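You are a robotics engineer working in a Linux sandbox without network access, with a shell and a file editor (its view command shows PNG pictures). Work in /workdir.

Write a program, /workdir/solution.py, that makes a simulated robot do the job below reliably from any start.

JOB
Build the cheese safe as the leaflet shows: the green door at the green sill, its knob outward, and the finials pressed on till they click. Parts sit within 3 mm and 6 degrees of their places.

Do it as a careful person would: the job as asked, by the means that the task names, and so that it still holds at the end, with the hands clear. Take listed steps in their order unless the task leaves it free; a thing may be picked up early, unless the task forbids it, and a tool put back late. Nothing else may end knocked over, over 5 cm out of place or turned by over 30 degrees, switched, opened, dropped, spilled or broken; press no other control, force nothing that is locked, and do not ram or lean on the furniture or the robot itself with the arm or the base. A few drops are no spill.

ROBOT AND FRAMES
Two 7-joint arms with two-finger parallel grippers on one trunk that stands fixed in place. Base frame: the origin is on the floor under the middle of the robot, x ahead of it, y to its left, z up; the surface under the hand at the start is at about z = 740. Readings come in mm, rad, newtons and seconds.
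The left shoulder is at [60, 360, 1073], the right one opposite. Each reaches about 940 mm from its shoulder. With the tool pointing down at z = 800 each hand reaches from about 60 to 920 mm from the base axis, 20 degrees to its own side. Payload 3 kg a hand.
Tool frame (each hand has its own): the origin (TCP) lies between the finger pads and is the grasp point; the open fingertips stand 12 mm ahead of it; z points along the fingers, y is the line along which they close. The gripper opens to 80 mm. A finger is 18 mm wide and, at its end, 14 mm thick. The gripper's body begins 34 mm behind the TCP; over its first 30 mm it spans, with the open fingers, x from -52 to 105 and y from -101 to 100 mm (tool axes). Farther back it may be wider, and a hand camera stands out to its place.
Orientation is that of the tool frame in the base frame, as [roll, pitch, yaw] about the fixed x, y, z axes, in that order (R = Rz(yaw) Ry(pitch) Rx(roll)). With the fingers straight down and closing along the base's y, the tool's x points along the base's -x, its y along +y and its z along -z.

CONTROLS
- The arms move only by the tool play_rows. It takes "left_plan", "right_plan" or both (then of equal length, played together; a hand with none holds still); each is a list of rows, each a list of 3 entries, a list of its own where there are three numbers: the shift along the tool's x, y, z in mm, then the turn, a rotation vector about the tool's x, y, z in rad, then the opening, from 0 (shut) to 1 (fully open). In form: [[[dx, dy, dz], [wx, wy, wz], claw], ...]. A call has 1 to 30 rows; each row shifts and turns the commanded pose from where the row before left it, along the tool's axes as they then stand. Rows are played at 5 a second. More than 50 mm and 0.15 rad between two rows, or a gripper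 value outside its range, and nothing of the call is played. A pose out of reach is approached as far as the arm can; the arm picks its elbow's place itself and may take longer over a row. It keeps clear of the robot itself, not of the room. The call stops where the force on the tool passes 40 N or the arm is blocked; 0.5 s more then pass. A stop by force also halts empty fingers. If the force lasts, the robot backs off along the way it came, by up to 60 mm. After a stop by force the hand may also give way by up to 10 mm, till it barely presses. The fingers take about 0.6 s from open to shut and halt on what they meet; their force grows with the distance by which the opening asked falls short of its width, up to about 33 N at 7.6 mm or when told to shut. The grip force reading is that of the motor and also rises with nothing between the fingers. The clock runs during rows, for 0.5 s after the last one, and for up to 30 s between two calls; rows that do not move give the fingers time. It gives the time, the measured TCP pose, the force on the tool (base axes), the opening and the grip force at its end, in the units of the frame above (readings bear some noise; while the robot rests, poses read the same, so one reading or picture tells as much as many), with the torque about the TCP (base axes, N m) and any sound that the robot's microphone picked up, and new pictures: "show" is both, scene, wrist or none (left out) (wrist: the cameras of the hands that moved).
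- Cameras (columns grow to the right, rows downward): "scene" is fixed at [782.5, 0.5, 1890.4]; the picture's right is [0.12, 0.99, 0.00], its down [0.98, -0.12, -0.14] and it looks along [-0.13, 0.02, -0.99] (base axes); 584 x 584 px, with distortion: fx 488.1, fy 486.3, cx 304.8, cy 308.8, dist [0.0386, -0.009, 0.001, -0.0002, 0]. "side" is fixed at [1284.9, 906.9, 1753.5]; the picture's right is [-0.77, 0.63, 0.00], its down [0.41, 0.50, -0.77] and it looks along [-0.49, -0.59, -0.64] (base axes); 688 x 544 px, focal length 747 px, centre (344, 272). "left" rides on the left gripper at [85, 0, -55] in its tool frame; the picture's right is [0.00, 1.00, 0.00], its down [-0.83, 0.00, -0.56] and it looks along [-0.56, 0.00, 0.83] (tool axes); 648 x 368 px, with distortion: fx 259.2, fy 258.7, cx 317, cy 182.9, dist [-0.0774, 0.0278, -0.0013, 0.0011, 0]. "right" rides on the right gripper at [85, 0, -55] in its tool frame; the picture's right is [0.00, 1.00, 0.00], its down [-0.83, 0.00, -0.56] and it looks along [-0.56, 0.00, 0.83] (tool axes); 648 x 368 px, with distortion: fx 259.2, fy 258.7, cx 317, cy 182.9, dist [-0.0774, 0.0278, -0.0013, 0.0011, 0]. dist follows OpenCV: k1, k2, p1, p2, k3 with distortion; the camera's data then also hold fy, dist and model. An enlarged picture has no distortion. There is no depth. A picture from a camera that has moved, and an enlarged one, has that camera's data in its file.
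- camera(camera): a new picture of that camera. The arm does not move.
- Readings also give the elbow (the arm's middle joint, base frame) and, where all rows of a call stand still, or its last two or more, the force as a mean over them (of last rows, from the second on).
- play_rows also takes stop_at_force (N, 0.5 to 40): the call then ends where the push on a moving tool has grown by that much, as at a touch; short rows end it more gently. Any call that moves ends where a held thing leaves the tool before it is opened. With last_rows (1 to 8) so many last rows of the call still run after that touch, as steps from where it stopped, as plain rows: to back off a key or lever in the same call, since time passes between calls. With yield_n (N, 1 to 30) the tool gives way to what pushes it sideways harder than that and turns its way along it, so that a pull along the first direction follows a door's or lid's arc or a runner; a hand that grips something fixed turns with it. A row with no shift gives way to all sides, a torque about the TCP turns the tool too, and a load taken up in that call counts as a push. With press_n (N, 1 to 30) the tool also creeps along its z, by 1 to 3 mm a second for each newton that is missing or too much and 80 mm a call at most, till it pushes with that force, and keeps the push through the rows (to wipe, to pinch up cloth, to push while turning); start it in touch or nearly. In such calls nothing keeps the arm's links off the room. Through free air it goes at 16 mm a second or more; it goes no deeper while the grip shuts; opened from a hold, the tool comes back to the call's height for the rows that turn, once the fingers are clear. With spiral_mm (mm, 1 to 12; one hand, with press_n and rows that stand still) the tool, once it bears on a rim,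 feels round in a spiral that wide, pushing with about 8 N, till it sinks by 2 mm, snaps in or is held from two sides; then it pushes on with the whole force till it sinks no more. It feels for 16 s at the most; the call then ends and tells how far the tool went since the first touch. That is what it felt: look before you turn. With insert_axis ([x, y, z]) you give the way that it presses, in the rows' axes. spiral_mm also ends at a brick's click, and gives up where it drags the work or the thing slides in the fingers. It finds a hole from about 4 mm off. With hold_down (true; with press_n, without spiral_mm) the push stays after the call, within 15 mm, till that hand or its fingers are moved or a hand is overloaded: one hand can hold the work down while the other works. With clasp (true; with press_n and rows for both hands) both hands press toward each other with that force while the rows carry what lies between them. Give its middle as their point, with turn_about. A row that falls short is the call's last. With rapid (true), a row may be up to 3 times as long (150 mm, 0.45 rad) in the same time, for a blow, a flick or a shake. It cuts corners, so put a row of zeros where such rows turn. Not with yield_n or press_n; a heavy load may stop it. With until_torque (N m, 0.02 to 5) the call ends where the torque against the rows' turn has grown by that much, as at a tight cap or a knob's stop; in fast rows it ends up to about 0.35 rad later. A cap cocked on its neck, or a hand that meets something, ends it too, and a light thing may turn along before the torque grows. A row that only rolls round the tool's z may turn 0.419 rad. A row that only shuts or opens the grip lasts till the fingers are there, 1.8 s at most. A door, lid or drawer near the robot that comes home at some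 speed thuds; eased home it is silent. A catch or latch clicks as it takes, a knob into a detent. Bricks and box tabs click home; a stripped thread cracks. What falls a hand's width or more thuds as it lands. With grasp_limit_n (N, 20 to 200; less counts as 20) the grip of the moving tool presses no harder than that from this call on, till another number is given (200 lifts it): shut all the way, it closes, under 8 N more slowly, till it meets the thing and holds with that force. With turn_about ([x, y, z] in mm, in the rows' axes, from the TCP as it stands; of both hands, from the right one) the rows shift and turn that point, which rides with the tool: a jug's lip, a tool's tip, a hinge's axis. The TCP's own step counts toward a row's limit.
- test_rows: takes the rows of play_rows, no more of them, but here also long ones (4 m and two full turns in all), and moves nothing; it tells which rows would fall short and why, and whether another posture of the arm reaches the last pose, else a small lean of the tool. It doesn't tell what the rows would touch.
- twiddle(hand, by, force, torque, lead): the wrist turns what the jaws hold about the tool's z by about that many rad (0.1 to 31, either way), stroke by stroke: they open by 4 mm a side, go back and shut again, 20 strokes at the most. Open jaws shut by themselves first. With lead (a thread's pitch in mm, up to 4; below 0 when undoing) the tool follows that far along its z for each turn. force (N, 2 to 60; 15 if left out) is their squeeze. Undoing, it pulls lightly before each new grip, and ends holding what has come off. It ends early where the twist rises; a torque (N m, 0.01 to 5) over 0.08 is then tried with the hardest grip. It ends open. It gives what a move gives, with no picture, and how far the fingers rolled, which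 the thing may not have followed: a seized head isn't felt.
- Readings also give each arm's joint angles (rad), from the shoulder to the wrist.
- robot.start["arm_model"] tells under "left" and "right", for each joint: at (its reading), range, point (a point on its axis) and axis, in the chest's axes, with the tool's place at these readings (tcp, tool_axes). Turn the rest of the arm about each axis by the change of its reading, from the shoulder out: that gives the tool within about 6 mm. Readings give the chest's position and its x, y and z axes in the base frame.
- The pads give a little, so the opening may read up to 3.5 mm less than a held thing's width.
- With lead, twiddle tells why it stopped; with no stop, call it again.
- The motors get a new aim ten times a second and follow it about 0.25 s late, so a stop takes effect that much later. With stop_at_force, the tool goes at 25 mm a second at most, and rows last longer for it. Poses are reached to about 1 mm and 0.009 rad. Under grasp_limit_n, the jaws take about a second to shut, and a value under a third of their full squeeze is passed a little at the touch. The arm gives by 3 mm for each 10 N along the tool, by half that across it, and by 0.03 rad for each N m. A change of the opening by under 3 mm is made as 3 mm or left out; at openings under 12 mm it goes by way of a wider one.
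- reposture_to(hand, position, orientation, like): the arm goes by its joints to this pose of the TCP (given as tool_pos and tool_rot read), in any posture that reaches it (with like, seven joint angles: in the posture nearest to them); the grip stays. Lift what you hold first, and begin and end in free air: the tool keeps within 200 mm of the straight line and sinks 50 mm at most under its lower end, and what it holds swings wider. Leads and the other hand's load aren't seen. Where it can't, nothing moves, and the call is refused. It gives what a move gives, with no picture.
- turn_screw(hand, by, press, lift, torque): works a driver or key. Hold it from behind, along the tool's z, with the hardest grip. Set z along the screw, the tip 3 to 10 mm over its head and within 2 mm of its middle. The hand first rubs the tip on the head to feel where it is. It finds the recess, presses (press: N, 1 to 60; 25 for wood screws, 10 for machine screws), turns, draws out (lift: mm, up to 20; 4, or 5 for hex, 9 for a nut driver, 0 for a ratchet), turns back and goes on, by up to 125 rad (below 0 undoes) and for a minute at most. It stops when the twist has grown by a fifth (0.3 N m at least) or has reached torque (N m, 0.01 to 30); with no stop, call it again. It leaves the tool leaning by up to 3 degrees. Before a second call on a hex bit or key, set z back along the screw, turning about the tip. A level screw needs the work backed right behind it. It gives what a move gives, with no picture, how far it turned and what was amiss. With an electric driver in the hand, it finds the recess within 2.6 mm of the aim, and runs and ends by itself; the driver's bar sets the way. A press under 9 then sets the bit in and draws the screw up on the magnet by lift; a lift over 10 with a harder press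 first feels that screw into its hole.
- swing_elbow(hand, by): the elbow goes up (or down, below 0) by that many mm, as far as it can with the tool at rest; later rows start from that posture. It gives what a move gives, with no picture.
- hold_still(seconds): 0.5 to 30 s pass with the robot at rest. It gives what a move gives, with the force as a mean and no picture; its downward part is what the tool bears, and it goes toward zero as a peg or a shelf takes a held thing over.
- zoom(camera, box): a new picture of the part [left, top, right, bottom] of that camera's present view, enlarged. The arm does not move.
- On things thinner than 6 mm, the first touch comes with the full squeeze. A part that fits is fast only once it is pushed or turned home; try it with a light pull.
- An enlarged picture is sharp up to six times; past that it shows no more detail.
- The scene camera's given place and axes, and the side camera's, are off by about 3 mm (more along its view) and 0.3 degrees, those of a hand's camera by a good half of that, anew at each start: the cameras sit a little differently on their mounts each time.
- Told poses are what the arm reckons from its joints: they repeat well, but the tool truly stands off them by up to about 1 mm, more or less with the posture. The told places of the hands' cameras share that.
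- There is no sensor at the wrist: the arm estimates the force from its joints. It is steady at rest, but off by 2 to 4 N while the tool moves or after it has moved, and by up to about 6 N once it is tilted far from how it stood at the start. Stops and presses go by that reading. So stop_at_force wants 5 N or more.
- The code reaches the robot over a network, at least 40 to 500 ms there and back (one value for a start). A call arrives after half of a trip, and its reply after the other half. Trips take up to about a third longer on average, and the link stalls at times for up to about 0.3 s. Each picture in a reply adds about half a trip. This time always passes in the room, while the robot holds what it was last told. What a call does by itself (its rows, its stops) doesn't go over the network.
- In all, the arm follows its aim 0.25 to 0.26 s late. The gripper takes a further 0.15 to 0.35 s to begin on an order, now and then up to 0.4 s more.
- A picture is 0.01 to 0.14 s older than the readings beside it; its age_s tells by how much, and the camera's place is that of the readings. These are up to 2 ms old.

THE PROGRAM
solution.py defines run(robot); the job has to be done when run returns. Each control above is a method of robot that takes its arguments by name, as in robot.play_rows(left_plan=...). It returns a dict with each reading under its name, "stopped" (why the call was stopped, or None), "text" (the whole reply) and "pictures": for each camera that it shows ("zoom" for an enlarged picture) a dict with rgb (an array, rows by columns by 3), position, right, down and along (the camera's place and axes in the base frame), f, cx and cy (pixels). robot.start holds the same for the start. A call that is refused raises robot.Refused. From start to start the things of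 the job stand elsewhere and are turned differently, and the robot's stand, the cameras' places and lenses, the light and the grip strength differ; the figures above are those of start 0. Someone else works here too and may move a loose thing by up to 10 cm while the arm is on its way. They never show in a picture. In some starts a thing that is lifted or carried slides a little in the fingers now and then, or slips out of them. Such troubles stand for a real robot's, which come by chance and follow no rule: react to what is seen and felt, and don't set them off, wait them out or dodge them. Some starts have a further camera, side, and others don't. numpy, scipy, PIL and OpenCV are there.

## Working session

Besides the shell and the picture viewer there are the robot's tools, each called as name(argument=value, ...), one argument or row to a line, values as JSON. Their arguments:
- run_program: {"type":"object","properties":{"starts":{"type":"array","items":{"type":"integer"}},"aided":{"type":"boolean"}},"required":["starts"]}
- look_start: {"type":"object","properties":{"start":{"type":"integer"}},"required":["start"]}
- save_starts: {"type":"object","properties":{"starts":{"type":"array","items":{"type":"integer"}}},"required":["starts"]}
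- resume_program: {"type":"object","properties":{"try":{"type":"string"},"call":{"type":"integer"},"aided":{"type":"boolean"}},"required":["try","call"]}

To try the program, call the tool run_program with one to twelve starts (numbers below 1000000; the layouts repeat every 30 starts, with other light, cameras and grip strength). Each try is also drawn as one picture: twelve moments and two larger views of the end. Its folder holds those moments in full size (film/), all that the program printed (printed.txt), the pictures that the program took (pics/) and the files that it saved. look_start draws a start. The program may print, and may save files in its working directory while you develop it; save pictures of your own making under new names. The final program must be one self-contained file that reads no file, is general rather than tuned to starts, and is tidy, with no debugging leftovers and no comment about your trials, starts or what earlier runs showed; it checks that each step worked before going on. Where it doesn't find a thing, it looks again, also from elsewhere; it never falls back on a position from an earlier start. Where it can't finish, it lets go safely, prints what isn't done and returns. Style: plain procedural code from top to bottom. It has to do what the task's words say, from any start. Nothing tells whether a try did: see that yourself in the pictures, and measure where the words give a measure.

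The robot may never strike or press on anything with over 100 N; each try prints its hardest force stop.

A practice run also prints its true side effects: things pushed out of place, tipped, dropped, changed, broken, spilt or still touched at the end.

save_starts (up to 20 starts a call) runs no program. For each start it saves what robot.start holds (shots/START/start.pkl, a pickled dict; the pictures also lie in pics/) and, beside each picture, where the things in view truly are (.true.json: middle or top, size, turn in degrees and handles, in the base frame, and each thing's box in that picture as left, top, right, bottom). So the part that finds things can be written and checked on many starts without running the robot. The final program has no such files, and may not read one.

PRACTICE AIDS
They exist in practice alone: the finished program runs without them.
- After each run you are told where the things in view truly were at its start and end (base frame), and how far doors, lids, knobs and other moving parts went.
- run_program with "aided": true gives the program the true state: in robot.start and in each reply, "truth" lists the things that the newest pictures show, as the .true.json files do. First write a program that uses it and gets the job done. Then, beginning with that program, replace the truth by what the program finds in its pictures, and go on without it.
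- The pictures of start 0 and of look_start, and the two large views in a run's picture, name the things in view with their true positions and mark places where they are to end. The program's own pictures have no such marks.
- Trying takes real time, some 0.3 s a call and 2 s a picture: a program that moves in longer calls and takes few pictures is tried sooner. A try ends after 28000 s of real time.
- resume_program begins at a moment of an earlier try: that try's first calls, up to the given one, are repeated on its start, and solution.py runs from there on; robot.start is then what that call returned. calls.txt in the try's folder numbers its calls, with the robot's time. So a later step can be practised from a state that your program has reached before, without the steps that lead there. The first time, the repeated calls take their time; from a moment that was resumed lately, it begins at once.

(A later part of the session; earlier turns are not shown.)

```bash
cd /workdir && cat src/a_geometry.py src/e_motion.py
```

```text
from contextlib import suppress
from functools import partial
from itertools import chain, islice

import cv2
import numpy as np
from scipy.optimize import linear_sum_assignment
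from scipy.spatial.transform import Rotation
from scipy.stats import qmc

# ---------------------------------------------------------------- poses (4 x 4, mm)

DEG = np.pi / 180
UP = np.array([0.0, 0.0, 1.0])


def frame(rotation=None, position=(0, 0, 0)):
    pose = np.eye(4)
    if rotation is not None:
        pose[:3, :3] = rotation
    pose[:3, 3] = position
    return pose


def shift(x, y, z):
    return frame(None, (x, y, z))


def turn(axis, degrees):
    return frame(Rotation.from_euler(axis, degrees, degrees=True).as_matrix())


def spins(step):
    return np.array([turn("z", a) for a in range(0, 360, step)])


def raised(pose, height):
    return shift(0, 0, height) @ pose


def inverse(pose):
    return np.linalg.inv(pose)


def carry(pose, points):
    return np.asarray(points, float) @ pose[:3, :3].T + pose[:3, 3]


def carry_each(poses, point):
    return poses[:, :3, :3] @ point + poses[:, :3, 3]


def unit(vectors):
    vectors = np.asarray(vectors, float)
    return vectors / (np.linalg.norm(vectors, axis=-1, keepdims=True) + 1e-12)


def rotvec(rotation):
    return Rotation.from_matrix(rotation).as_rotvec()


def heading(pose):
    return np.arctan2(pose[1, 0], pose[0, 0]) / DEG


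def euler(pose):
    rest = turn("z", -heading(pose)) @ pose
    return [float(np.arctan2(-rest[1, 2], rest[1, 1])), float(np.arctan2(-rest[2, 0], rest[0, 0])), float(heading(pose) * DEG)]


def lean(pose):
    return np.arccos(np.clip(pose[2, 2], -1, 1)) / DEG


def levelled(pose):
    """The pose stood upright."""
    return along(UP, pose[:3, 3], pose[:3, 0])


def apart(a, b):
    """Distance (mm) and angle (degrees) between two poses."""
    return np.linalg.norm(a[:3, 3] - b[:3, 3]), np.linalg.norm(rotvec(a[:3, :3].T @ b[:3, :3])) / DEG


def along(axis, position, x_near=(1.0, 0.0, 0.0)):
    """The pose at position whose z is axis and whose x is nearest to x_near."""
    z = unit(axis)
    y = np.cross(z, x_near)
    y = unit(y if np.linalg.norm(y) > 1e-3 else np.cross(z, [0.3, 0.5, 0.8]))
    return frame(np.column_stack([np.cross(y, z), y, z]), position)


# ---------------------------------------------------------------- shapes
# A shape has straight edges, turned solids (axis point and a profile of radius, height), and
# boxes (pose, half sizes) that stand for it where it hides things or is in the way.

def box(xs, ys, zs):
    spans = np.array([xs, ys, zs], float)
    return shift(*spans.mean(1)), np.abs(spans[:, 1] - spans[:, 0]) / 2


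def placed(pose, boxes):
    return [(pose @ centre, half) for centre, half in boxes]


def outline(points):
    points = np.array(points, float)
    return list(np.stack([points, np.roll(points, -1, 0)], 1))


def rectangle(xs, ys):
    return [(xs[0], ys[0]), (xs[1], ys[0]), (xs[1], ys[1]), (xs[0], ys[1])]


def level(corners, z):
    return outline([(x, y, z) for x, y in corners])


def prism(corners, low, high):
    return level(corners, low) + level(corners, high) + [np.array([(x, y, low), (x, y, high)]) for x, y in corners]


def circle(x, y, z, radius):
    return level([(x + radius * np.cos(a), y + radius * np.sin(a)) for a in np.arange(20) * 18 * DEG], z)


def shape(edges=(), boxes=(), turned=(), bulk=()):
    """bulk: further boxes, around the turned solids, that are in the way but hide nothing."""
    return {"edges": np.array(edges, float).reshape(-1, 2, 3), "boxes": list(boxes),
            "turned": [(np.array(at, float), np.array(profile, float)) for at, profile in turned],
            "bulk": list(boxes) + list(bulk)}


def combined(parts):
    """One shape made of several (shape, pose); turned solids must stand upright in it."""
    return {"edges": np.concatenate([carry(pose, model["edges"]) for model, pose in parts]),
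            "boxes": [b for model, pose in parts for b in placed(pose, model["boxes"])],
            "turned": [(carry(pose, at), profile) for model, pose in parts for at, profile in model["turned"]],
            "bulk": [b for model, pose in parts for b in placed(pose, model["bulk"])]}


def corners_of(boxes):
    signs = np.array([(x, y, z) for x in (-1, 1) for y in (-1, 1) for z in (-1, 1)])
    return np.concatenate([carry(pose, signs * half) for pose, half in boxes])


TABLE = 740.0
PITCH = 80.0          # from the middle of the safe to a post, along each axis
FLOOR_THICK = 24.0
BOARD_THICK = 12.0
TENON = 12.0
POST_HIGH = 140.0     # from shoulder to shoulder
PIN_TOP = 168.0
PANEL_HIGH = 138.0
ROOF_THICK = 12.0
FINIAL_HIGH = 33.0
CORNERS = [(-PITCH, -PITCH), (PITCH, -PITCH), (PITCH, PITCH), (-PITCH, PITCH)]

# Floor: origin in the middle of its top, x toward the sill.
FLOOR = shape(
    prism(rectangle((-105, 105), (-105, 105)), -FLOOR_THICK, 0) + level(rectangle((-58, 58), (-58, 58)), 0)
    + level(rectangle((89, 105), (-50, 50)), 0.2)
    + [e for x, y in CORNERS for e in level(rectangle((x - 7.25, x + 7.25), (y - 7.25, y + 7.25)), 0)],
    [box((-105, 105), (-105, 105), (-FLOOR_THICK, 0))])

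# Post: origin in the middle of its lower shoulder, grooves toward +x and +y.
POST = shape(
    prism([(-12, -12), (12, -12), (12, -3.8), (6, -3.8), (6, 3.8), (12, 3.8), (12, 12), (3.8, 12), (3.8, 6),
           (-3.8, 6), (-3.8, 12), (-12, 12)], 0, POST_HIGH) + prism(rectangle((-7, 7), (-7, 7)), 1 - TENON, 0),
    [box((-12, 6), (-12, 6), (0, POST_HIGH)), box((-12, 12), (-12, -3.8), (0, POST_HIGH)),
     box((-12, -3.8), (-12, 12), (0, POST_HIGH)), box((3.8, 12), (3.8, 12), (0, POST_HIGH)),
     box((-7, 7), (-7, 7), (-TENON, 0))],
    [((0, 0, 0), [(5, POST_HIGH), (5, PIN_TOP - 3), (3, PIN_TOP)])],
    [box((-5, 5), (-5, 5), (POST_HIGH, PIN_TOP))])
POST_ENDS = shape([e for e in prism(rectangle((-7, 7), (-7, 7)), 1 - TENON, -2) if e[0, 2] < -2], POST["boxes"],
                  [((0, 0, 0), [(5, POST_HIGH + 4), (5, PIN_TOP - 3), (3, PIN_TOP)])])
POST_MIDDLE = shift(0, 0, POST_HIGH / 2)

# Panel and door: origin in the middle of the lower edge, x across it (toward the door's knob).
PANEL_EDGES = (prism(rectangle((-3, 3), (-73, 73)), 4, PANEL_HIGH - 4) + prism(rectangle((-3, 3), (-57, 57)), 16, 122)
               + level(rectangle((-2, 2), (-71, 71)), 0) + level(rectangle((-2, 2), (-71, 71)), PANEL_HIGH))
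PANEL_RAILS = [box((-3, 3), (-73, -57), (4, 134)), box((-3, 3), (57, 73), (4, 134)),
               box((-3, 3), (-73, 73), (4, 16)), box((-3, 3), (-73, 73), (122, 134)), box((-0.4, 0.4), (-60, 60), (14, 124))]
PANEL_SLAB = box((-3, 3), (-73, 73), (0, PANEL_HIGH))
PANEL = shape(PANEL_EDGES, PANEL_RAILS, (), [PANEL_SLAB])
KNOB_EDGES = [carry(shift(0, 0, 129) @ turn("y", 90), e) for e in circle(0, 0, 9.3, 5.7) + circle(0, 0, 14, 5.7)]
KNOB_EDGES += [np.array([(x0, side * y, 129), (x1, side * y, 129)]) for side in (-1, 1) for x0, x1, y in ((3, 9, 2.5), (10, 13.5, 6))]
DOOR = shape(PANEL_EDGES + KNOB_EDGES, PANEL_RAILS + [box((10, 13.5), (-4, 4), (125, 133))], (), [PANEL_SLAB, box((3, 15), (-6, 6), (123, 135))])
KNOB = shape(KNOB_EDGES, DOOR["boxes"])

# Roof: origin in the middle of its underside.
ROOF = shape(
    prism(rectangle((-105, 105), (-105, 105)), 0, ROOF_THICK) + [e for x, y in CORNERS for e in circle(x, y, ROOF_THICK, 6)],
    [box((-105, 105), (-105, 105), (0, ROOF_THICK))],
    [((0, 0, 0), [(20, 12), (20, 15), (13, 15.5), (13, 44), (17, 47), (14.5, 54), (12, 55)])],
    [box((-17, 17), (-17, 17), (12, 55))])

# Finial: origin in the middle of its foot, z toward its head.
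FINIAL_PROFILE = [(11, 0), (12, 1.5), (12, 18), (9.1, 21), (11, 26), (8.1, 31.2)]
FINIAL = shape(circle(0, 0, 0, 5.4), (), [((0, 0, 0), FINIAL_PROFILE)], [box((-11, 11), (-11, 11), (0, FINIAL_HIGH))])
FINIAL_RIMS = np.array([circle(0, 0, z, radius) for radius, z in FINIAL_PROFILE])[:, :, 0]
FINIAL_MIDDLE = np.array([0.0, 0.0, 15.0])

# Rack: origin on the table under its middle, x along the rows of slots, y toward the posts' row.
RACK_SLOTS = (-105, -35, 35, 105)
RACK = shape(
    prism(rectangle((-140, 140), (-135, 135)), 0, BOARD_THICK) + prism(rectangle((-125, 125), (80, 120)), BOARD_THICK, 26)
    + prism(rectangle((-125, 125), (-125, 45)), BOARD_THICK, 28),
    [box((-140, 140), (-135, 135), (0, BOARD_THICK)), box((-125, 125), (80, 120), (0, 26)),
     box((-125, 125), (-125, 45), (0, 28))])

# Roof board: origin on the table under its middle, x toward the finials' end.
BOARD = shape(prism(rectangle((-150, 150), (-125, 125)), 0, BOARD_THICK), [box((-150, 150), (-125, 125), (0, BOARD_THICK))],
              (), [box((-120, 60), (-90, 90), (0, BOARD_THICK + 10))])

# Leaflet: origin on the table under its middle, x toward its printed side; it leans back.
LEAFLET = shape(outline([(96, -210, 1), (96, 210, 1), (-38, 210, 265), (-38, -210, 265)]), (), (),
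                [box((-110, 110 - 40 * k), (-225, 225), (0, 70 * (k + 1))) for k in range(4)])

SHAPES = {"floor": FLOOR, "post": POST, "panel": PANEL, "door": DOOR, "roof": ROOF, "finial": FINIAL,
          "rack": RACK, "board": BOARD, "leaflet": LEAFLET}

# The hand, in the tool's frame.
OPEN = 80.0
FINGER_EDGES = np.array([
    [(8.6, 9.35, 9.8), (8.6, 9.35, -4.6)], [(9.0, 14.2, 8.3), (8.8, 14.3, -4.6)], [(8.5, 9.0, 10.35), (8.5, 2.0, 10.35)],
    [(8.8, 14.3, -5.2), (8.8, 9.6, -5.2)], [(8.3, 8.0, -5.35), (-7.7, 8.0, -5.35)], [(-8.1, 7.6, -5.35), (-8.1, 1.0, -5.35)]])
PALM = [box((-20, 20), (-102, 102), (-60, -34)), box((-28, 28), (-104, 104), (-110, -60)),
        box((-53, -28), (-19, 19), (-84, -42)), (shift(93, 0, -64) @ turn("y", -34), np.array([14.0, 15.0, 16.0])),
        box((28, 90), (-15, 15), (-100, -66)), box((-70, 70), (-70, 70), (-160, -108))]


def finger_boxes(width):
    return [box((-x, x), side * (width / 2 + np.array(ys)), zs) for side in (-1, 1)
            for x, ys, zs in ((9, (0, 14), (-6, 12)), (11, (8, 27), (-34, -5)))]


# ---------------------------------------------------------------- moving and looking

FAST, SLOW, GENTLE = 45.0, 9.0, 3.0   # mm a row


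class Trouble(Exception):
    """A step did not go as it should."""


def reading(hand, what):
    return STATE["reading"][f"{hand}_{what}"]


def tool(hand):
    return frame(Rotation.from_euler("xyz", reading(hand, "tool_rot")).as_matrix(), reading(hand, "tool_pos"))


def set_pose(name, pose):
    """Notes where a thing is, and takes along what it bears."""
    change = pose @ inverse(THINGS[name]["pose"])
    THINGS[name]["pose"] = pose
    for other, thing in THINGS.items():
        if thing["on"] == name:
            set_pose(other, change @ thing["pose"])


def lose(name):
    """Forgets where a thing is, but for where to begin looking."""
    STATE["lost at"][name] = THINGS.pop(name)["pose"]


def held_by(hand):
    return next((name for name, thing in THINGS.items() if thing["on"] == hand), None)


def note(hand, reply, aim=None):
    """Takes in a reply. Rows start from the commanded pose, which readings tell only roughly, so it is reckoned along."""
    before = tool(hand)
    STATE["reading"] = reply
    STATE["clicks"] += any(word in str(reply.get("heard")) for word in ("snap", "click"))
    now, held = tool(hand), held_by(hand)
    if held:
        set_pose(held, now @ inverse(before) @ THINGS[held]["pose"])
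    if aim is None or np.abs(now[:3, 3] - aim[:3, 3]).max() > 1.1 or apart(now, aim)[1] > 0.8:
        STATE["aim"][hand] = now
    else:
        STATE["aim"][hand] = shift(*(0.2 * (now[:3, 3] - aim[:3, 3]))) @ aim
    if held and reading(hand, "width") < 0.8:
        lose(held)
        raise Trouble(f"the {held} slipped out of the fingers")


def play(hand, poses, step=FAST, rests=1, **options):
    """Leads the tool through the poses; gives why it was stopped, or None."""
    claw, at, rows, aims = STATE["opening"][hand] / OPEN, STATE["aim"][hand], [], []
    for pose in poses:
        mm, degrees = apart(at, pose)
        count = int(max(1, np.ceil(mm / step), np.ceil(degrees / min(step / 4, 8))))
        way, spin = (pose[:3, 3] - at[:3, 3]) / count, rotvec(at[:3, :3].T @ pose[:3, :3]) / count
        for _ in range(count):
            rows.append([(at[:3, :3].T @ way).tolist(), spin.tolist(), claw])
            at = frame(at[:3, :3] @ Rotation.from_rotvec(spin).as_matrix(), at[:3, 3] + way)
            aims.append(at)
    rows += [[[0, 0, 0], [0, 0, 0], claw]] * rests
    aims += [at] * rests
    for first in range(0, len(rows), 30):
        reply = STATE["robot"].play_rows(**{f"{hand}_plan": rows[first:first + 30]}, **options)
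        note(hand, reply, None if reply["stopped"] else aims[first:first + 30][-1])
        if reply["stopped"]:
            return reply["stopped"]
    return None


def reaches(hand, poses):
    """Whether the arm says that it can follow the poses from where it stands."""
    steps = [inverse(a) @ b for a, b in zip([STATE["aim"][hand], *poses], poses)]
    reply = STATE["robot"].test_rows(**{f"{hand}_plan": [[s[:3, 3].tolist(), rotvec(s[:3, :3]).tolist(), 1] for s in steps]})
    return "every row is in reach" in reply["text"]


def move(hand, *poses, step=FAST):
    """A move through free air."""
    stopped = play(hand, poses, step)
    if not stopped and apart(tool(hand), poses[-1])[0] > 3:
        stopped = play(hand, poses[-1:], step)
    if stopped or apart(tool(hand), poses[-1])[0] > 6:
        raise Trouble(f"the {hand} hand did not get where it should: {stopped or 'it fell short'}")


def feel_to(hand, pose, force, step=4.0):
    """A slow move that ends at a touch; gives how many mm were left."""
    play(hand, [pose], step, stop_at_force=force)
    return apart(tool(hand), pose)[0]


def set_jaws(hand, opening):
    STATE["opening"][hand] = opening
    if play(hand, [], rests=2):
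        play(hand, [], rests=2)


def rise(hand, z, step=FAST):
    if STATE["aim"][hand][2, 3] < z - 1:
        move(hand, at_height(STATE["aim"][hand], z), step=step)


def reposture(hand, pose, posture):
    """Goes by the joints to the pose, in about that posture; tells whether the arm found a way."""
    try:
        note(hand, STATE["robot"].reposture_to(hand=hand, position=pose[:3, 3].tolist(), orientation=euler(pose), like=[float(q) for q in posture]))
    except STATE["robot"].Refused:
        return False
    return True


def travel(hand, pose, posture=None):
    """Takes a hand, high over everything, to a pose in a fresh posture; if need be, with its fingers down on the way."""
    start = STATE["aim"][hand]
    if start[2, 3] < aloft(hand, start)[2, 3] - 3:
        play(hand, [at_height(start, max(start[2, 3], CLEAR)), aloft(hand, start)])
    if tool(hand)[2, 3] < HIGH - 25:
        raise Trouble(f"the {hand} hand cannot rise")
    if abs(reading(hand, "width") - STATE["opening"][hand]) > 5:
        set_jaws(hand, STATE["opening"][hand])
    if posture is None:
        postures, costs = postures_for(STATE["arm"][hand], pose[None])
        posture = postures[0, costs.argmin()]
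    if not reposture(hand, pose, posture):
        here, there = (along(-UP, end[:3, 3], np.cross(UP, end[:3, 1])) for end in (tool(hand), pose))
        for stop, like in ((here, reading(hand, "joint angles")), (there, posture), (pose, posture)):
            if not reposture(hand, stop, like):
                play(hand, [stop])
    if apart(tool(hand), pose)[0] > 6:
        raise Trouble(f"the {hand} hand did not get where it should: {STATE['reading']['stopped']}")


def park(hand):
    """Takes a hand out of the other's way, with its camera toward the work."""
    pose = shift(370, 620 * SIDE[hand], HIGH + 90) @ turn("z", -70 * SIDE[hand]) @ DOWN @ turn("y", -30)
    if apart(tool(hand), pose)[0] > 20:
        travel(hand, pose)


def other_hand(hand):
    return HANDS[hand == "left"]


def camera_view(camera):
    """What the camera would see now, without a picture."""
    view = STATE["camera"][camera]
    return dict(view, pose=tool(camera) @ view["pose"]) if camera in HANDS else view


def look(camera, points=None):
    """A new picture; with points, an enlarged one of the part that holds them."""
    if points is None:
        picture = STATE["robot"].camera(camera=camera)["pictures"][camera]
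    else:
        view = camera_view(camera)
        pixels = np.clip(project(view, points), 0, view["size"])
        half = np.minimum(np.maximum(np.ptp(pixels, axis=0), view["size"] / 6) / 2, view["size"] / 2)
        middle = np.clip((pixels.min(0) + pixels.max(0)) / 2, half, view["size"] - half)
        corners = [int(round(v)) for v in (*(middle - half), *(middle + half))]
        picture = STATE["robot"].zoom(camera=camera, box=corners)["pictures"]["zoom"]
    view = as_view(picture, STATE["correction"].get(camera, (0, 0, 0)))
    view["hands"] = [b for hand in HANDS for b in placed(tool(hand), finger_boxes(reading(hand, "width")) + (PALM if hand != camera else []))]
    view["hiders"] = view["hands"] + [b for name in map(held_by, HANDS) if name for b in boxes_of(name)]
    return view


def look_round(points, count, hands=HANDS, stereo=False):
    """Enlarged pictures of the points from several sides, by the hand that gets there most easily.
    With stereo, two more are taken a little aside of each."""
    middle, obstacles = points.mean(0), obstacles_but()
    poses = np.array([shift(middle[0], middle[1], max(HIGH, middle[2] + 170)) @ turn("z", yaw) @ shift(-back, 0, 0) @ DOWN
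                      for yaw in range(0, 360, 30) for back in ((100, 160) if stereo else (-20, 40, 120))])
    eyes = carry_each(poses, STATE["camera"]["left"]["pose"][:3, 3])
    blockers = [b for b in obstacles if not hidden(middle, middle[None] + 1e-3, [(b[0], b[1] + 8)])[0]]
    unseen = np.array([hidden(eye, (points + middle) / 2, blockers).mean() for eye in eyes])
    costs = {hand: pose_costs(hand, poses, OPEN, obstacles) + 6 * unseen + variety(len(poses)) for hand in hands}
    hand = min(hands, key=lambda h: np.sort(np.minimum(costs[h], 9))[:12].sum())
    cost, views = costs[hand], []
    park(other_hand(hand))
    STATE["opening"][hand] = OPEN
    for _ in range(count):
        best = np.argmin(cost + np.array([apart(tool(hand), pose)[1] for pose in poses]) / 400)
        if not np.isfinite(cost[best]):
            raise Trouble("no hand can look there")
        travel(hand, poses[best])
        views.append(look(hand, points))
        for step in (shift(-40, 0, 0), shift(0, 40 * SIDE[hand], 0)) if stereo else ():
            play(hand, [step @ poses[best]])
            views.append(look(hand, points))
        cost = cost + 20 * np.maximum(0.55 - np.linalg.norm(unit(eyes - middle) - unit(eyes[best] - middle), axis=1), 0)
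    return views


def look_across(hand, points, normal):
    """An enlarged picture of the points from the hand's own side of the table, as nearly along the normal as it can be had."""
    middle = points.mean(0)
    poses = np.array([shift(middle[0], middle[1], HIGH + 90) @ turn("z", -yaw * SIDE[hand]) @ shift(-400, 0, 0) @ DOWN @ turn("y", -25)
                      for yaw in range(50, 121, 10)])
    cost = pose_costs(hand, poses, OPEN, obstacles_but()) - 8 * np.abs(unit((poses[:, :3, 3] - middle) * [1, 1, 0]) @ normal)
    if np.isfinite(cost.min()) and apart(tool(hand), poses[cost.argmin()])[0] > 30:
        with suppress(Trouble):
            travel(hand, poses[cost.argmin()])
    return look(hand, points)


def calibrate(hand):
    """Finds from the hand's own fingers how far its camera sits off the told place."""
    model = shape([(FINGER_EDGES + [0, reading(hand, "width") / 2, 0]) * [1, side, 1] for side in (-1, 1)])
    view = look(hand, carry(tool(hand), np.concatenate([model["edges"][:, 0] + d for d in (-6, 6)])))
    seen, support = fit([dict(view, hiders=[])], model, tool(hand), (5, 5, 5, 0, 0, 0))
    if support > 0.45:
        STATE["correction"][hand] = (tool(hand)[:3, 3] - seen[:3, 3]) @ view["pose"][:3, :3]


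def begin(robot):
    STATE.update(robot=robot, reading=robot.start, correction={}, camera={}, clicks=0, setbacks=0, dice=np.random.default_rng(0))
    THINGS.clear()
    STATE["arm"] = {hand: arm_model(robot.start, hand) for hand in HANDS}
    STATE["aim"] = {hand: tool(hand) for hand in HANDS}
    STATE["opening"] = {hand: OPEN for hand in HANDS}
    STATE["lost at"] = {}
    for camera, picture in robot.start["pictures"].items():
        view = as_view(picture)
        STATE["camera"][camera] = dict(view, pose=inverse(tool(camera)) @ view["pose"]) if camera in HANDS else view
```

```bash
cd /workdir && cat src/d_arm.py && cat dev/x_slip.py dev/a_log.py t38.py
```

```text
# ---------------------------------------------------------------- the arms' reach and room

HANDS = ("left", "right")
SIDE = {"left": 1, "right": -1}
STATE = {}            # the robot, its last reading, and what is kept for each hand
THINGS = {}           # name -> kind, pose, and the thing or hand that bears it
REST_POSTURE = np.array([0.0, 0.0, 0.0, 1.9, 0.0, 1.2, -0.8])
HIGH = TABLE + 330    # where an empty hand travels
CLEAR = TABLE + 250   # where its fingers are over everything but the leaflet
DOWN = turn("y", 180)  # fingers down, camera toward the robot
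NEAR = 30.0           # gaps wider than this are not worked out


def arm_model(start, hand):
    model, chest = start["arm_model"][hand], frame(np.array(start["chest axes"]).T, start["chest position"])
    return {"at": np.array(model["at"]), "range": np.array(model["range"]), "points": carry(chest, model["point"]),
            "axes": unit(model["axis"]) @ chest[:3, :3].T, "tool": chest @ frame(np.array(model["tool_axes"]).T, model["tcp"])}


def arm_at(arm, postures):
    """For n postures: a point on each joint's axis, the axes, and the tool's pose."""
    angles = (postures - arm["at"])[..., None, None]
    cross = np.cross(np.eye(3), arm["axes"][:, None])
    joints = np.tile(np.eye(4), (len(postures), 7, 1, 1))
    joints[..., :3, :3] += np.sin(angles) * cross + (1 - np.cos(angles)) * (cross @ cross)
    joints[..., :3, 3] = arm["points"] - (joints[..., :3, :3] @ arm["points"][..., None])[..., 0]
    for k in range(1, 7):
        joints[:, k] = joints[:, k - 1] @ joints[:, k]
    points = (joints[..., :3, :3] @ arm["points"][..., None])[..., 0] + joints[..., :3, 3]
    return points, (joints[..., :3, :3] @ arm["axes"][..., None])[..., 0], joints[:, 6] @ arm["tool"]


def follow(arm, postures, poses, rounds, toward=None):
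    """The postures that reach the poses with the least joint motion (or nearest to toward), and by how many mm they miss."""
    for k in range(rounds + 1):
        points, axes, tools = arm_at(arm, postures)
        spin = Rotation.from_matrix(poses[:, :3, :3] @ tools[:, :3, :3].transpose(0, 2, 1)).as_rotvec()
        error = np.hstack([(poses[:, :3, 3] - tools[:, :3, 3]) / 1000, spin])
        if k == rounds:
            return postures, np.linalg.norm(error * [1000, 1000, 1000, 200, 200, 200], axis=1)
        columns = np.concatenate([np.cross(axes, tools[:, None, :3, 3] - points) / 1000, axes], 2)
        drift = 0.3 * (toward - postures) * [1, 1, 1, 0, 1, 0, 0] if toward is not None and k < rounds - 3 else 0 * postures
        wanted = error[..., None] - columns.transpose(0, 2, 1) @ drift[..., None]
        step = drift + (columns @ np.linalg.solve(columns.transpose(0, 2, 1) @ columns + 1e-4 * np.eye(6), wanted))[..., 0]
        step /= np.maximum(np.abs(step).max(1, keepdims=True) / 0.6, 1)
        postures = np.clip(postures + step, *arm["range"].T)


def strain(arm, postures, miss):
    """A cost for postures near a joint's end or full stretch; infinite where they will not do."""
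    room = np.minimum(postures - arm["range"][:, 0], arm["range"][:, 1] - postures)
    room[:, 3] = np.minimum(room[:, 3], postures[:, 3] - 0.6)
    room[:, 6] -= 0.15
    cost = (np.maximum(0.6 - room, 0) ** 2).sum(1) * 8
    return np.where((miss < 2) & (room.min(1) > 0.13), cost, np.inf)


def postures_for(arm, poses):
    """For each pose a few postures, the elbow further in or out and the wrist either way round, and their strain."""
    seeds = np.array([REST_POSTURE + [-0.6 * swing, 0.3, swing, -0.2, 0, 0, roll] for swing in (0, -0.8, 0.8) for roll in (-1.5, 1.5)])
    seeds = np.tile(seeds, (len(poses), 1))
    postures, miss = follow(arm, seeds, np.repeat(poses, 6, 0), 16, seeds)
    cost = strain(arm, postures, miss) + 0.3 * postures[:, 2] ** 2 + 0.1 * postures[:, 4] ** 2
    return postures.reshape(-1, 6, 7), cost.reshape(-1, 6)


def gaps(poses, boxes, obstacles):
    """For each pose, the least gap between the boxes that ride on it and the obstacles (below 0: they overlap)."""
    least = np.full(len(poses), NEAR)
    a, half_a = poses[:, None] @ np.array([b[0] for b in boxes]), np.array([b[1] for b in boxes])
    b, half_b = np.array([b[0] for b in obstacles]), np.array([b[1] for b in obstacles])
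    span_a, span_b = (np.abs(a[..., :3, :3]) @ half_a[..., None])[..., 0], (np.abs(b[:, :3, :3]) @ half_b[..., None])[..., 0]
    n, i, j = np.nonzero((np.abs(a[:, :, None, :3, 3] - b[:, :3, 3]) < span_a[:, :, None] + span_b + NEAR).all(-1))
    own, other = a[n, i, :3, :3], b[j, :3, :3]
    own_axes, other_axes = own.transpose(0, 2, 1), other.transpose(0, 2, 1)
    axes = unit(np.concatenate([own_axes, other_axes, np.cross(own_axes[:, :, None], other_axes[:, None]).reshape(-1, 9, 3)], 1))
    gap = (np.abs(axes @ (a[n, i, :3, 3] - b[j, :3, 3])[..., None]) - np.abs(axes @ own) @ half_a[i, :, None]
           - np.abs(axes @ other) @ half_b[j, :, None])[..., 0]
    np.minimum.at(least, n, np.where(np.abs(axes).sum(-1) > 0.5, gap, -np.inf).max(1))
    return least


def link_gaps(arm, postures, obstacles):
    """The least gap between the obstacles and the wrist and forearm."""
    points, axes, tools = arm_at(arm, postures)
    least = np.full(len(postures), NEAR)
    for z, link in ((tools[:, :3, 2], box((-135, 135), (-55, 55), (-55, 55))),
                    (unit(points[:, 4] - points[:, 3]), box((-60, 60), (-125, 125), (-420, 55)))):
        y = unit(axes[:, 5] - z * (axes[:, 5] * z).sum(1, keepdims=True))
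        poses = np.tile(np.eye(4), (len(postures), 1, 1))
        poses[:, :3] = np.stack([np.cross(y, z), y, z, points[:, 5]], -1)
        least = np.minimum(least, gaps(poses, [link], obstacles))
    return least


def boxes_of(name, which="bulk"):
    return placed(THINGS[name]["pose"], SHAPES[THINGS[name]["kind"]][which])


def room_of(name, margin=0):
    """The corners of the room that a thing takes, with a margin round it."""
    return corners_of([(pose, half + margin) for pose, half in boxes_of(name)])


def obstacles_but(*names):
    things = [name for name, thing in THINGS.items() if name not in names and thing["on"] not in HANDS]
    return [box((200, 1400), (-900, 900), (TABLE - 100, TABLE))] + [b for name in things for b in boxes_of(name)]


def sweep(a, b, long_way, count):
    """count poses on the way from a to b, which turns about the upright the short or the long way round."""
    spin = Rotation.from_matrix(b[:3, :3] @ a[:3, :3].T)
    z, w = spin.as_quat()[2:]
    yaw = (2 * np.arctan2(z, w) + np.pi) % (2 * np.pi) - np.pi
    tip = (Rotation.from_rotvec(-yaw * UP) * spin).as_rotvec()
    yaw -= 2 * np.pi * np.copysign(long_way, yaw)
    parts = np.arange(1, count + 1)[:, None] / count
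    poses = np.tile(np.eye(4), (count, 1, 1))
    poses[:, :3, :3] = (Rotation.from_rotvec(parts * yaw * UP) * Rotation.from_rotvec(parts * tip)).as_matrix() @ a[:3, :3]
    poses[:, :3, 3] = a[:3, 3] + parts * (b[:3, 3] - a[:3, 3])
    return poses


def at_height(pose, z):
    return raised(pose, z - pose[2, 3])


def aloft(hand, pose):
    """The pose raised to travelling height and, far out, drawn in toward the shoulder."""
    out = (pose[:3, 3] - STATE["arm"][hand]["points"][1]) * [1, 1, 0]
    return shift(*-unit(out) * np.clip(np.linalg.norm(out) - 660, 0, 90)) @ at_height(pose, HIGH + 80 * (lean(pose @ DOWN) > 45))


def backed(poses, distance):
    """The tool's poses drawn back, as straight up as what lies between the open fingers allows."""
    poses, across = poses.copy(), poses[..., :3, 1]
    poses[..., :3, 3] += unit(UP - across * across[..., 2:]) * distance
    return poses


def way_gaps(poses, boxes, obstacles):
    """The least gap round the boxes as the tool comes down on each pose."""
    return gaps(np.concatenate([backed(poses, distance) for distance in (0, 15, 35, 60, 90)]), boxes, obstacles).reshape(5, -1).min(0)


def pose_costs(hand, poses, opening, obstacles):
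    """What it costs this hand to stand at each pose."""
    gap = np.minimum(way_gaps(poses, PALM, obstacles), way_gaps(poses, finger_boxes(opening), obstacles) + 3)
    free = np.flatnonzero((gap > np.clip(5 - STATE["setbacks"], 1, 4)) & (np.abs(poses[:, 2, 1]) < 0.72))
    cost = np.full(len(poses), np.inf)
    if len(free):
        postures, costs = postures_for(STATE["arm"][hand], poses[free])
        found = np.isfinite(costs)
        costs[found] += np.where(link_gaps(STATE["arm"][hand], postures[found], obstacles) > 10, 0, np.inf)
        cost[free] = costs.min(1) + 4 / gap[free]
    return cost


def path_costs(hand, postures, paths, obstacles):
    """What it costs to follow each path of poses from its posture, as the arm would."""
    arm, cost = STATE["arm"][hand], np.zeros(len(paths))
    for k in range(paths.shape[1]):
        live = np.flatnonzero(np.isfinite(cost))
        if len(live):
            postures[live], miss = follow(arm, postures[live], paths[live, k], 3)
            gap = link_gaps(arm, postures[live], obstacles)
            cost[live] = np.where(gap > 10, np.maximum(cost[live], strain(arm, postures[live], miss)), np.inf)
    return cost


def variety(size):
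    """Random costs, so that a step that keeps failing is tried in other ways."""
    return STATE["dice"].random(size) * np.clip(STATE["setbacks"] - 1, 0, 3)


def carrying_height(name, option):
    """The tool's height at which the gripped thing passes over all others but the leaflet."""
    corners = carry(inverse(option["grip"]), corners_of(SHAPES[THINGS[name]["kind"]]["bulk"]))
    hangs = -min((corners @ option[end][2, :3]).min() for end in ("pick", "place"))
    return max(corners_of(obstacles_but(name, "leaflet"))[:, 2].max() + 30 + hangs, CLEAR + 10)


def carry_plans(name, grips, goals, spare):
    """Yields ways to take a thing to one of the goals, the easiest first. The jaws open by spare more than it is thick.
    grips: (cost, the tool's pose on the thing, its turns that leave it looking the same, thickness); goals: (cost, pose, the step that ends the move)."""
    obstacles, thing, options = obstacles_but(name), THINGS[name], []
    for hand in HANDS if goals else ():
        for grip_cost, grip, turns, thick in grips:
            picks = thing["pose"] @ turns @ grip
            places = np.concatenate([goal @ turns @ grip for _, goal, _ in goals])
            pick_costs = np.where(way_gaps(picks, PALM, boxes_of(name)) > 0, pose_costs(hand, picks, thick + spare, obstacles), np.inf)
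            if not np.isfinite(pick_costs).any():
                continue
            costs = grip_cost + pick_costs[:, None] + pose_costs(hand, places, thick + spare, obstacles)
            costs += np.repeat([cost for cost, _, _ in goals], len(turns)) + variety(costs.shape)
            costs += 0.1 * (3 - np.einsum("aij,bij->ab", picks[:, :3, :3], places[:, :3, :3]))
            for a, b in zip(*np.nonzero(np.isfinite(costs))):
                options.append({"cost": costs[a, b], "hand": hand, "grip": grip, "pick": picks[a], "place": places[b],
                                "finish": goals[b // len(turns)][2], "thick": thick, "opening": thick + spare})
    options.sort(key=lambda option: option["cost"])
    for first in range(0, min(len(options), 400), 40):
        plans = [plan for hand in HANDS for plan in with_paths(name, [o for o in options[first:first + 40] if o["hand"] == hand])]
        yield from sorted(plans, key=lambda plan: plan["cost"])[:4]


def with_paths(name, options):
    """Those options (of one hand) that can be carried through, each with its first posture and its way."""
    if not options:
        return []
    hand, obstacles, plans = options[0]["hand"], obstacles_but(name), []
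    postures, costs = postures_for(STATE["arm"][hand], np.array([aloft(hand, option["pick"]) for option in options]))
    for number, option in enumerate(options):
        high = carrying_height(name, option)
        lifted, over = at_height(option["pick"], high), at_height(option["place"], high)
        load = placed(inverse(option["grip"]), SHAPES[THINGS[name]["kind"]]["bulk"])
        for long_way in (0, 1):
            across = sweep(lifted, over, long_way, 14)
            if gaps(across, PALM + load, obstacles).min() > 10:
                stops = [aloft(hand, lifted), at_height(lifted, CLEAR), option["pick"], lifted, over, option["place"], at_height(over, CLEAR), aloft(hand, over)]
                path = np.concatenate([across if a is lifted else sweep(a, b, 0, 2) for a, b in zip(stops, stops[1:])])
                plans += [dict(option, number=number, posture=posture, high=high, across=across, path=path, cost=option["cost"] + 0.3 * cost + long_way)
                          for posture, cost in zip(postures[number], costs[number]) if np.isfinite(cost)]
    if not plans:
        return []
    costs = path_costs(hand, np.array([plan["posture"] for plan in plans]), np.array([plan["path"] for plan in plans]), obstacles)
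    plans = [dict(plan, cost=plan["cost"] + cost) for plan, cost in zip(plans, costs) if np.isfinite(cost)]
    return list({plan["number"]: plan for plan in sorted(plans, key=lambda plan: -plan["cost"])}.values())
_take=take
def take(name,plan):
    if name.startswith('post') and name not in DEV.setdefault('dropped',set()):
        DEV['dropped'].add(name)
        rng=np.random.default_rng(int(abs(STATE['robot'].start['left_tool_pos'][0])*10)+len(DEV['dropped'])+SEED)
        k=rng.integers(-2,14); plan=dict(plan,across=plan['across'][:k+1] if k>=0 else [at_height(plan['pick'],plan['high']+1)])
        _take(name,plan); print('DROP',name,k,tool(plan['hand'])[:3,3].round())
        set_jaws(plan['hand'],30); set_jaws(plan['hand'],0)
    _take(name,plan)
SEED=0
def build():
    for force in (12, 16, 20, 16):
        draw_floor_near(force)
    place_posts()
    park('left');park('right');_truth_dump('end')


# ================================================================ DEV
import pickle, time as _time
_print=print
_LOG=open('log.txt','w')
def print(*a,**k):
    _print(*a,file=_LOG,flush=True)
    if not str(a[0]).startswith((' ','#','TRUTH','FOUND','KEYS')): _print(*a,f"#{DEV['n']}")
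DEV={'seen':set(),'n':0,'pic':0,'fits':[],'t0':_time.time()}
def _show(T): return f"{np.round(T[:3,3],1).tolist()} y{heading(T):.1f} l{lean(T):.1f}"
class _Robot:
    def __init__(s,r): s.r=r; s.start=r.start; s.Refused=r.Refused
    def __getattr__(s,n):
        f=getattr(s.r,n)
        def g(**k):
            DEV['n']+=1
            try: r=f(**k)
            except s.r.Refused as e:
                print(f"    #{DEV['n']} {n} REFUSED {str(e)[:200]}"); raise
            if n=='test_rows':
                if 'every row is in reach' not in r['text']: print('    test_rows',r['text'][:400].replace('\n',' / '))
                DEV['tr']=1; return r
            DEV.setdefault('calls',[]).append((n,k,{a:b for a,b in r.items() if a not in('pictures','truth')}))
            for c,p in (r.get('pictures') or {}).items(): p['tag']=DEV['pic']; DEV['pic']+=1
            if 'truth' in r and r['truth']:
                DEV['truth']=r['truth']
                new=[x for x in r['truth'] if 'centre' in x and (x['name'],str(x['centre']),x.get('tilt')) not in DEV['seen']]
                DEV['seen']|={(x['name'],str(x['centre']),x.get('tilt')) for x in new}
                if not r.get('pictures'): new=[x for x in new if min(np.linalg.norm(np.array(x['centre'])-r[h+'_tool_pos']) for h in HANDS)>110]
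                if new: print(f"      true#{DEV['n']}",'; '.join(f"{x['name'].split()[-1]} {[int(v) for v in x['centre']]} {x.get('yaw') or 0:.0f}"+(f" t{x['tilt']:.0f}" if x.get('tilt') else '') for x in new))
            ex=[l for l in r['text'].split('\n') if l and not l.startswith(('left_','right_','chest','time','left joints','right joints','truth','stops so far'))]
            if n in('play_rows','reposture_to','hold_still') and (r['stopped'] or ex):
                h='left' if 'left_plan' in k or k.get('hand')=='left' else 'right'
                print(f"    #{DEV['n']} {h[0]} {r[h+'_tool_pos']} F{r[h+'_force']} w{r[h+'_width']} {({a:b for a,b in k.items() if 'plan' not in a and a!='insert_axis'} if n=='play_rows' else n)} | "+' / '.join(ex).replace('the force on the tool changed by as much as was asked','TOUCH').replace("; the commanded pose now lies on the row's line, as far along as the tool got",'')[:260])
            return r
        return g
_as_view=as_view
def as_view(p,correction=(0,0,0)):
    v=_as_view(p,correction); v['tag']=p.get('tag'); return v
def _kind(model): return next((k for k,m in SHAPES.items() if m['edges'].shape==model['edges'].shape and np.allclose(m['edges'],model['edges'],atol=1e-4)),'comb')
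_fit=fit
def fit(views,model,pose,spread,axes=None,others=()):
    P,s=_fit(views,model,pose,spread,axes,others)
    if not DEV.get('quiet'):
        A=pose if axes is None else axes; D=inverse(A)@P@inverse(pose)@A
        kind=_kind(model)
        print(f"    fit{len(DEV['fits'])} {kind} {[v.get('tag') for v in views]} s{s:.2f} d{np.round(D[:3,3],1).tolist()} r{np.round(rotvec(D[:3,:3])/DEG,1).tolist()} -> {_show(P)}")
        DEV['fits'].append(dict(views=[{k:x for k,x in v.items() if k!='rgb'} for v in views],model=kind if kind!='comb' else model,pose=pose,spread=spread,axes=axes,others=others,result=P))
    return P,s
_approach=approach
def approach(name,plans):
    p=_approach(name,plans)
    print(f"#{DEV['n']} t{STATE['reading']['time']:.0f} plan {name}:", f"{p['hand']} c{p['cost']:.1f} to {p['finish'].__name__} {p['place'][:2,3].round().tolist()} h{p['grip'][2,3]:.0f} tilt {lean(p['pick']@DOWN):.0f}/{lean(p['place']@DOWN):.0f} yaw {heading(p['pick']@DOWN):.0f}/{heading(p['place']@DOWN):.0f} q{p['posture'].round(1).tolist()} w{p['thick']}")
    return p
_run=run
def run(robot):
    for c,p in robot.start['pictures'].items(): p['tag']=f'000_{c}'
    DEV['truth']=robot.start.get('truth'); DEV['seen']={(x['name'],str(x.get('centre')),x.get('tilt')) for x in DEV['truth'] or []}
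    try: _run(_Robot(robot))
    finally:
        pickle.dump(DEV['fits'],open('fits.pkl','wb')); pickle.dump(DEV['calls'],open('calls.pkl','wb')); print('calls',DEV['n'],'sim',STATE['reading']['time'],'real',round(_time.time()-DEV['t0']))
from lib import *
import lib,sys
for run,k in (('029_start9',8),('029_start29',6)):
    load_things(run,k); n='post 1'; T=THINGS[n]['pose']; print(run,T[:3,3].round(),T[:3,2].round(2),[(m,THINGS[m]['pose'][:2,3].round().tolist()) for m in named('post','panel','door') if m!=n])
    ob=obstacles_but(n)
    for yawoff in (0,12,-12):
        G=[(h,t,g[1]@turn('z',yawoff)) for h in range(-4,150,8) for t in range(40,141,5) for g in side_grips(h,SQUARE,(t,),TURNS['post'])]
        P=np.array([T@g for _,_,g in G]); ok=P[:,2,2]<-.3; G=[g for g,o in zip(G,ok) if o]; P=P[ok]
        gap=np.minimum(way_gaps(P,PALM,ob),way_gaps(P,finger_boxes(38),ob)+3)
        best=np.argsort(-gap)[:8]
        print(yawoff,[(G[i][0],G[i][1],'up' if G[i][2][2,0]>0 else 'dn',round(gap[i],1),[bool(np.isfinite(pose_costs(h,P[i:i+1],38,ob)[0])) for h in HANDS]) for i in best])
```

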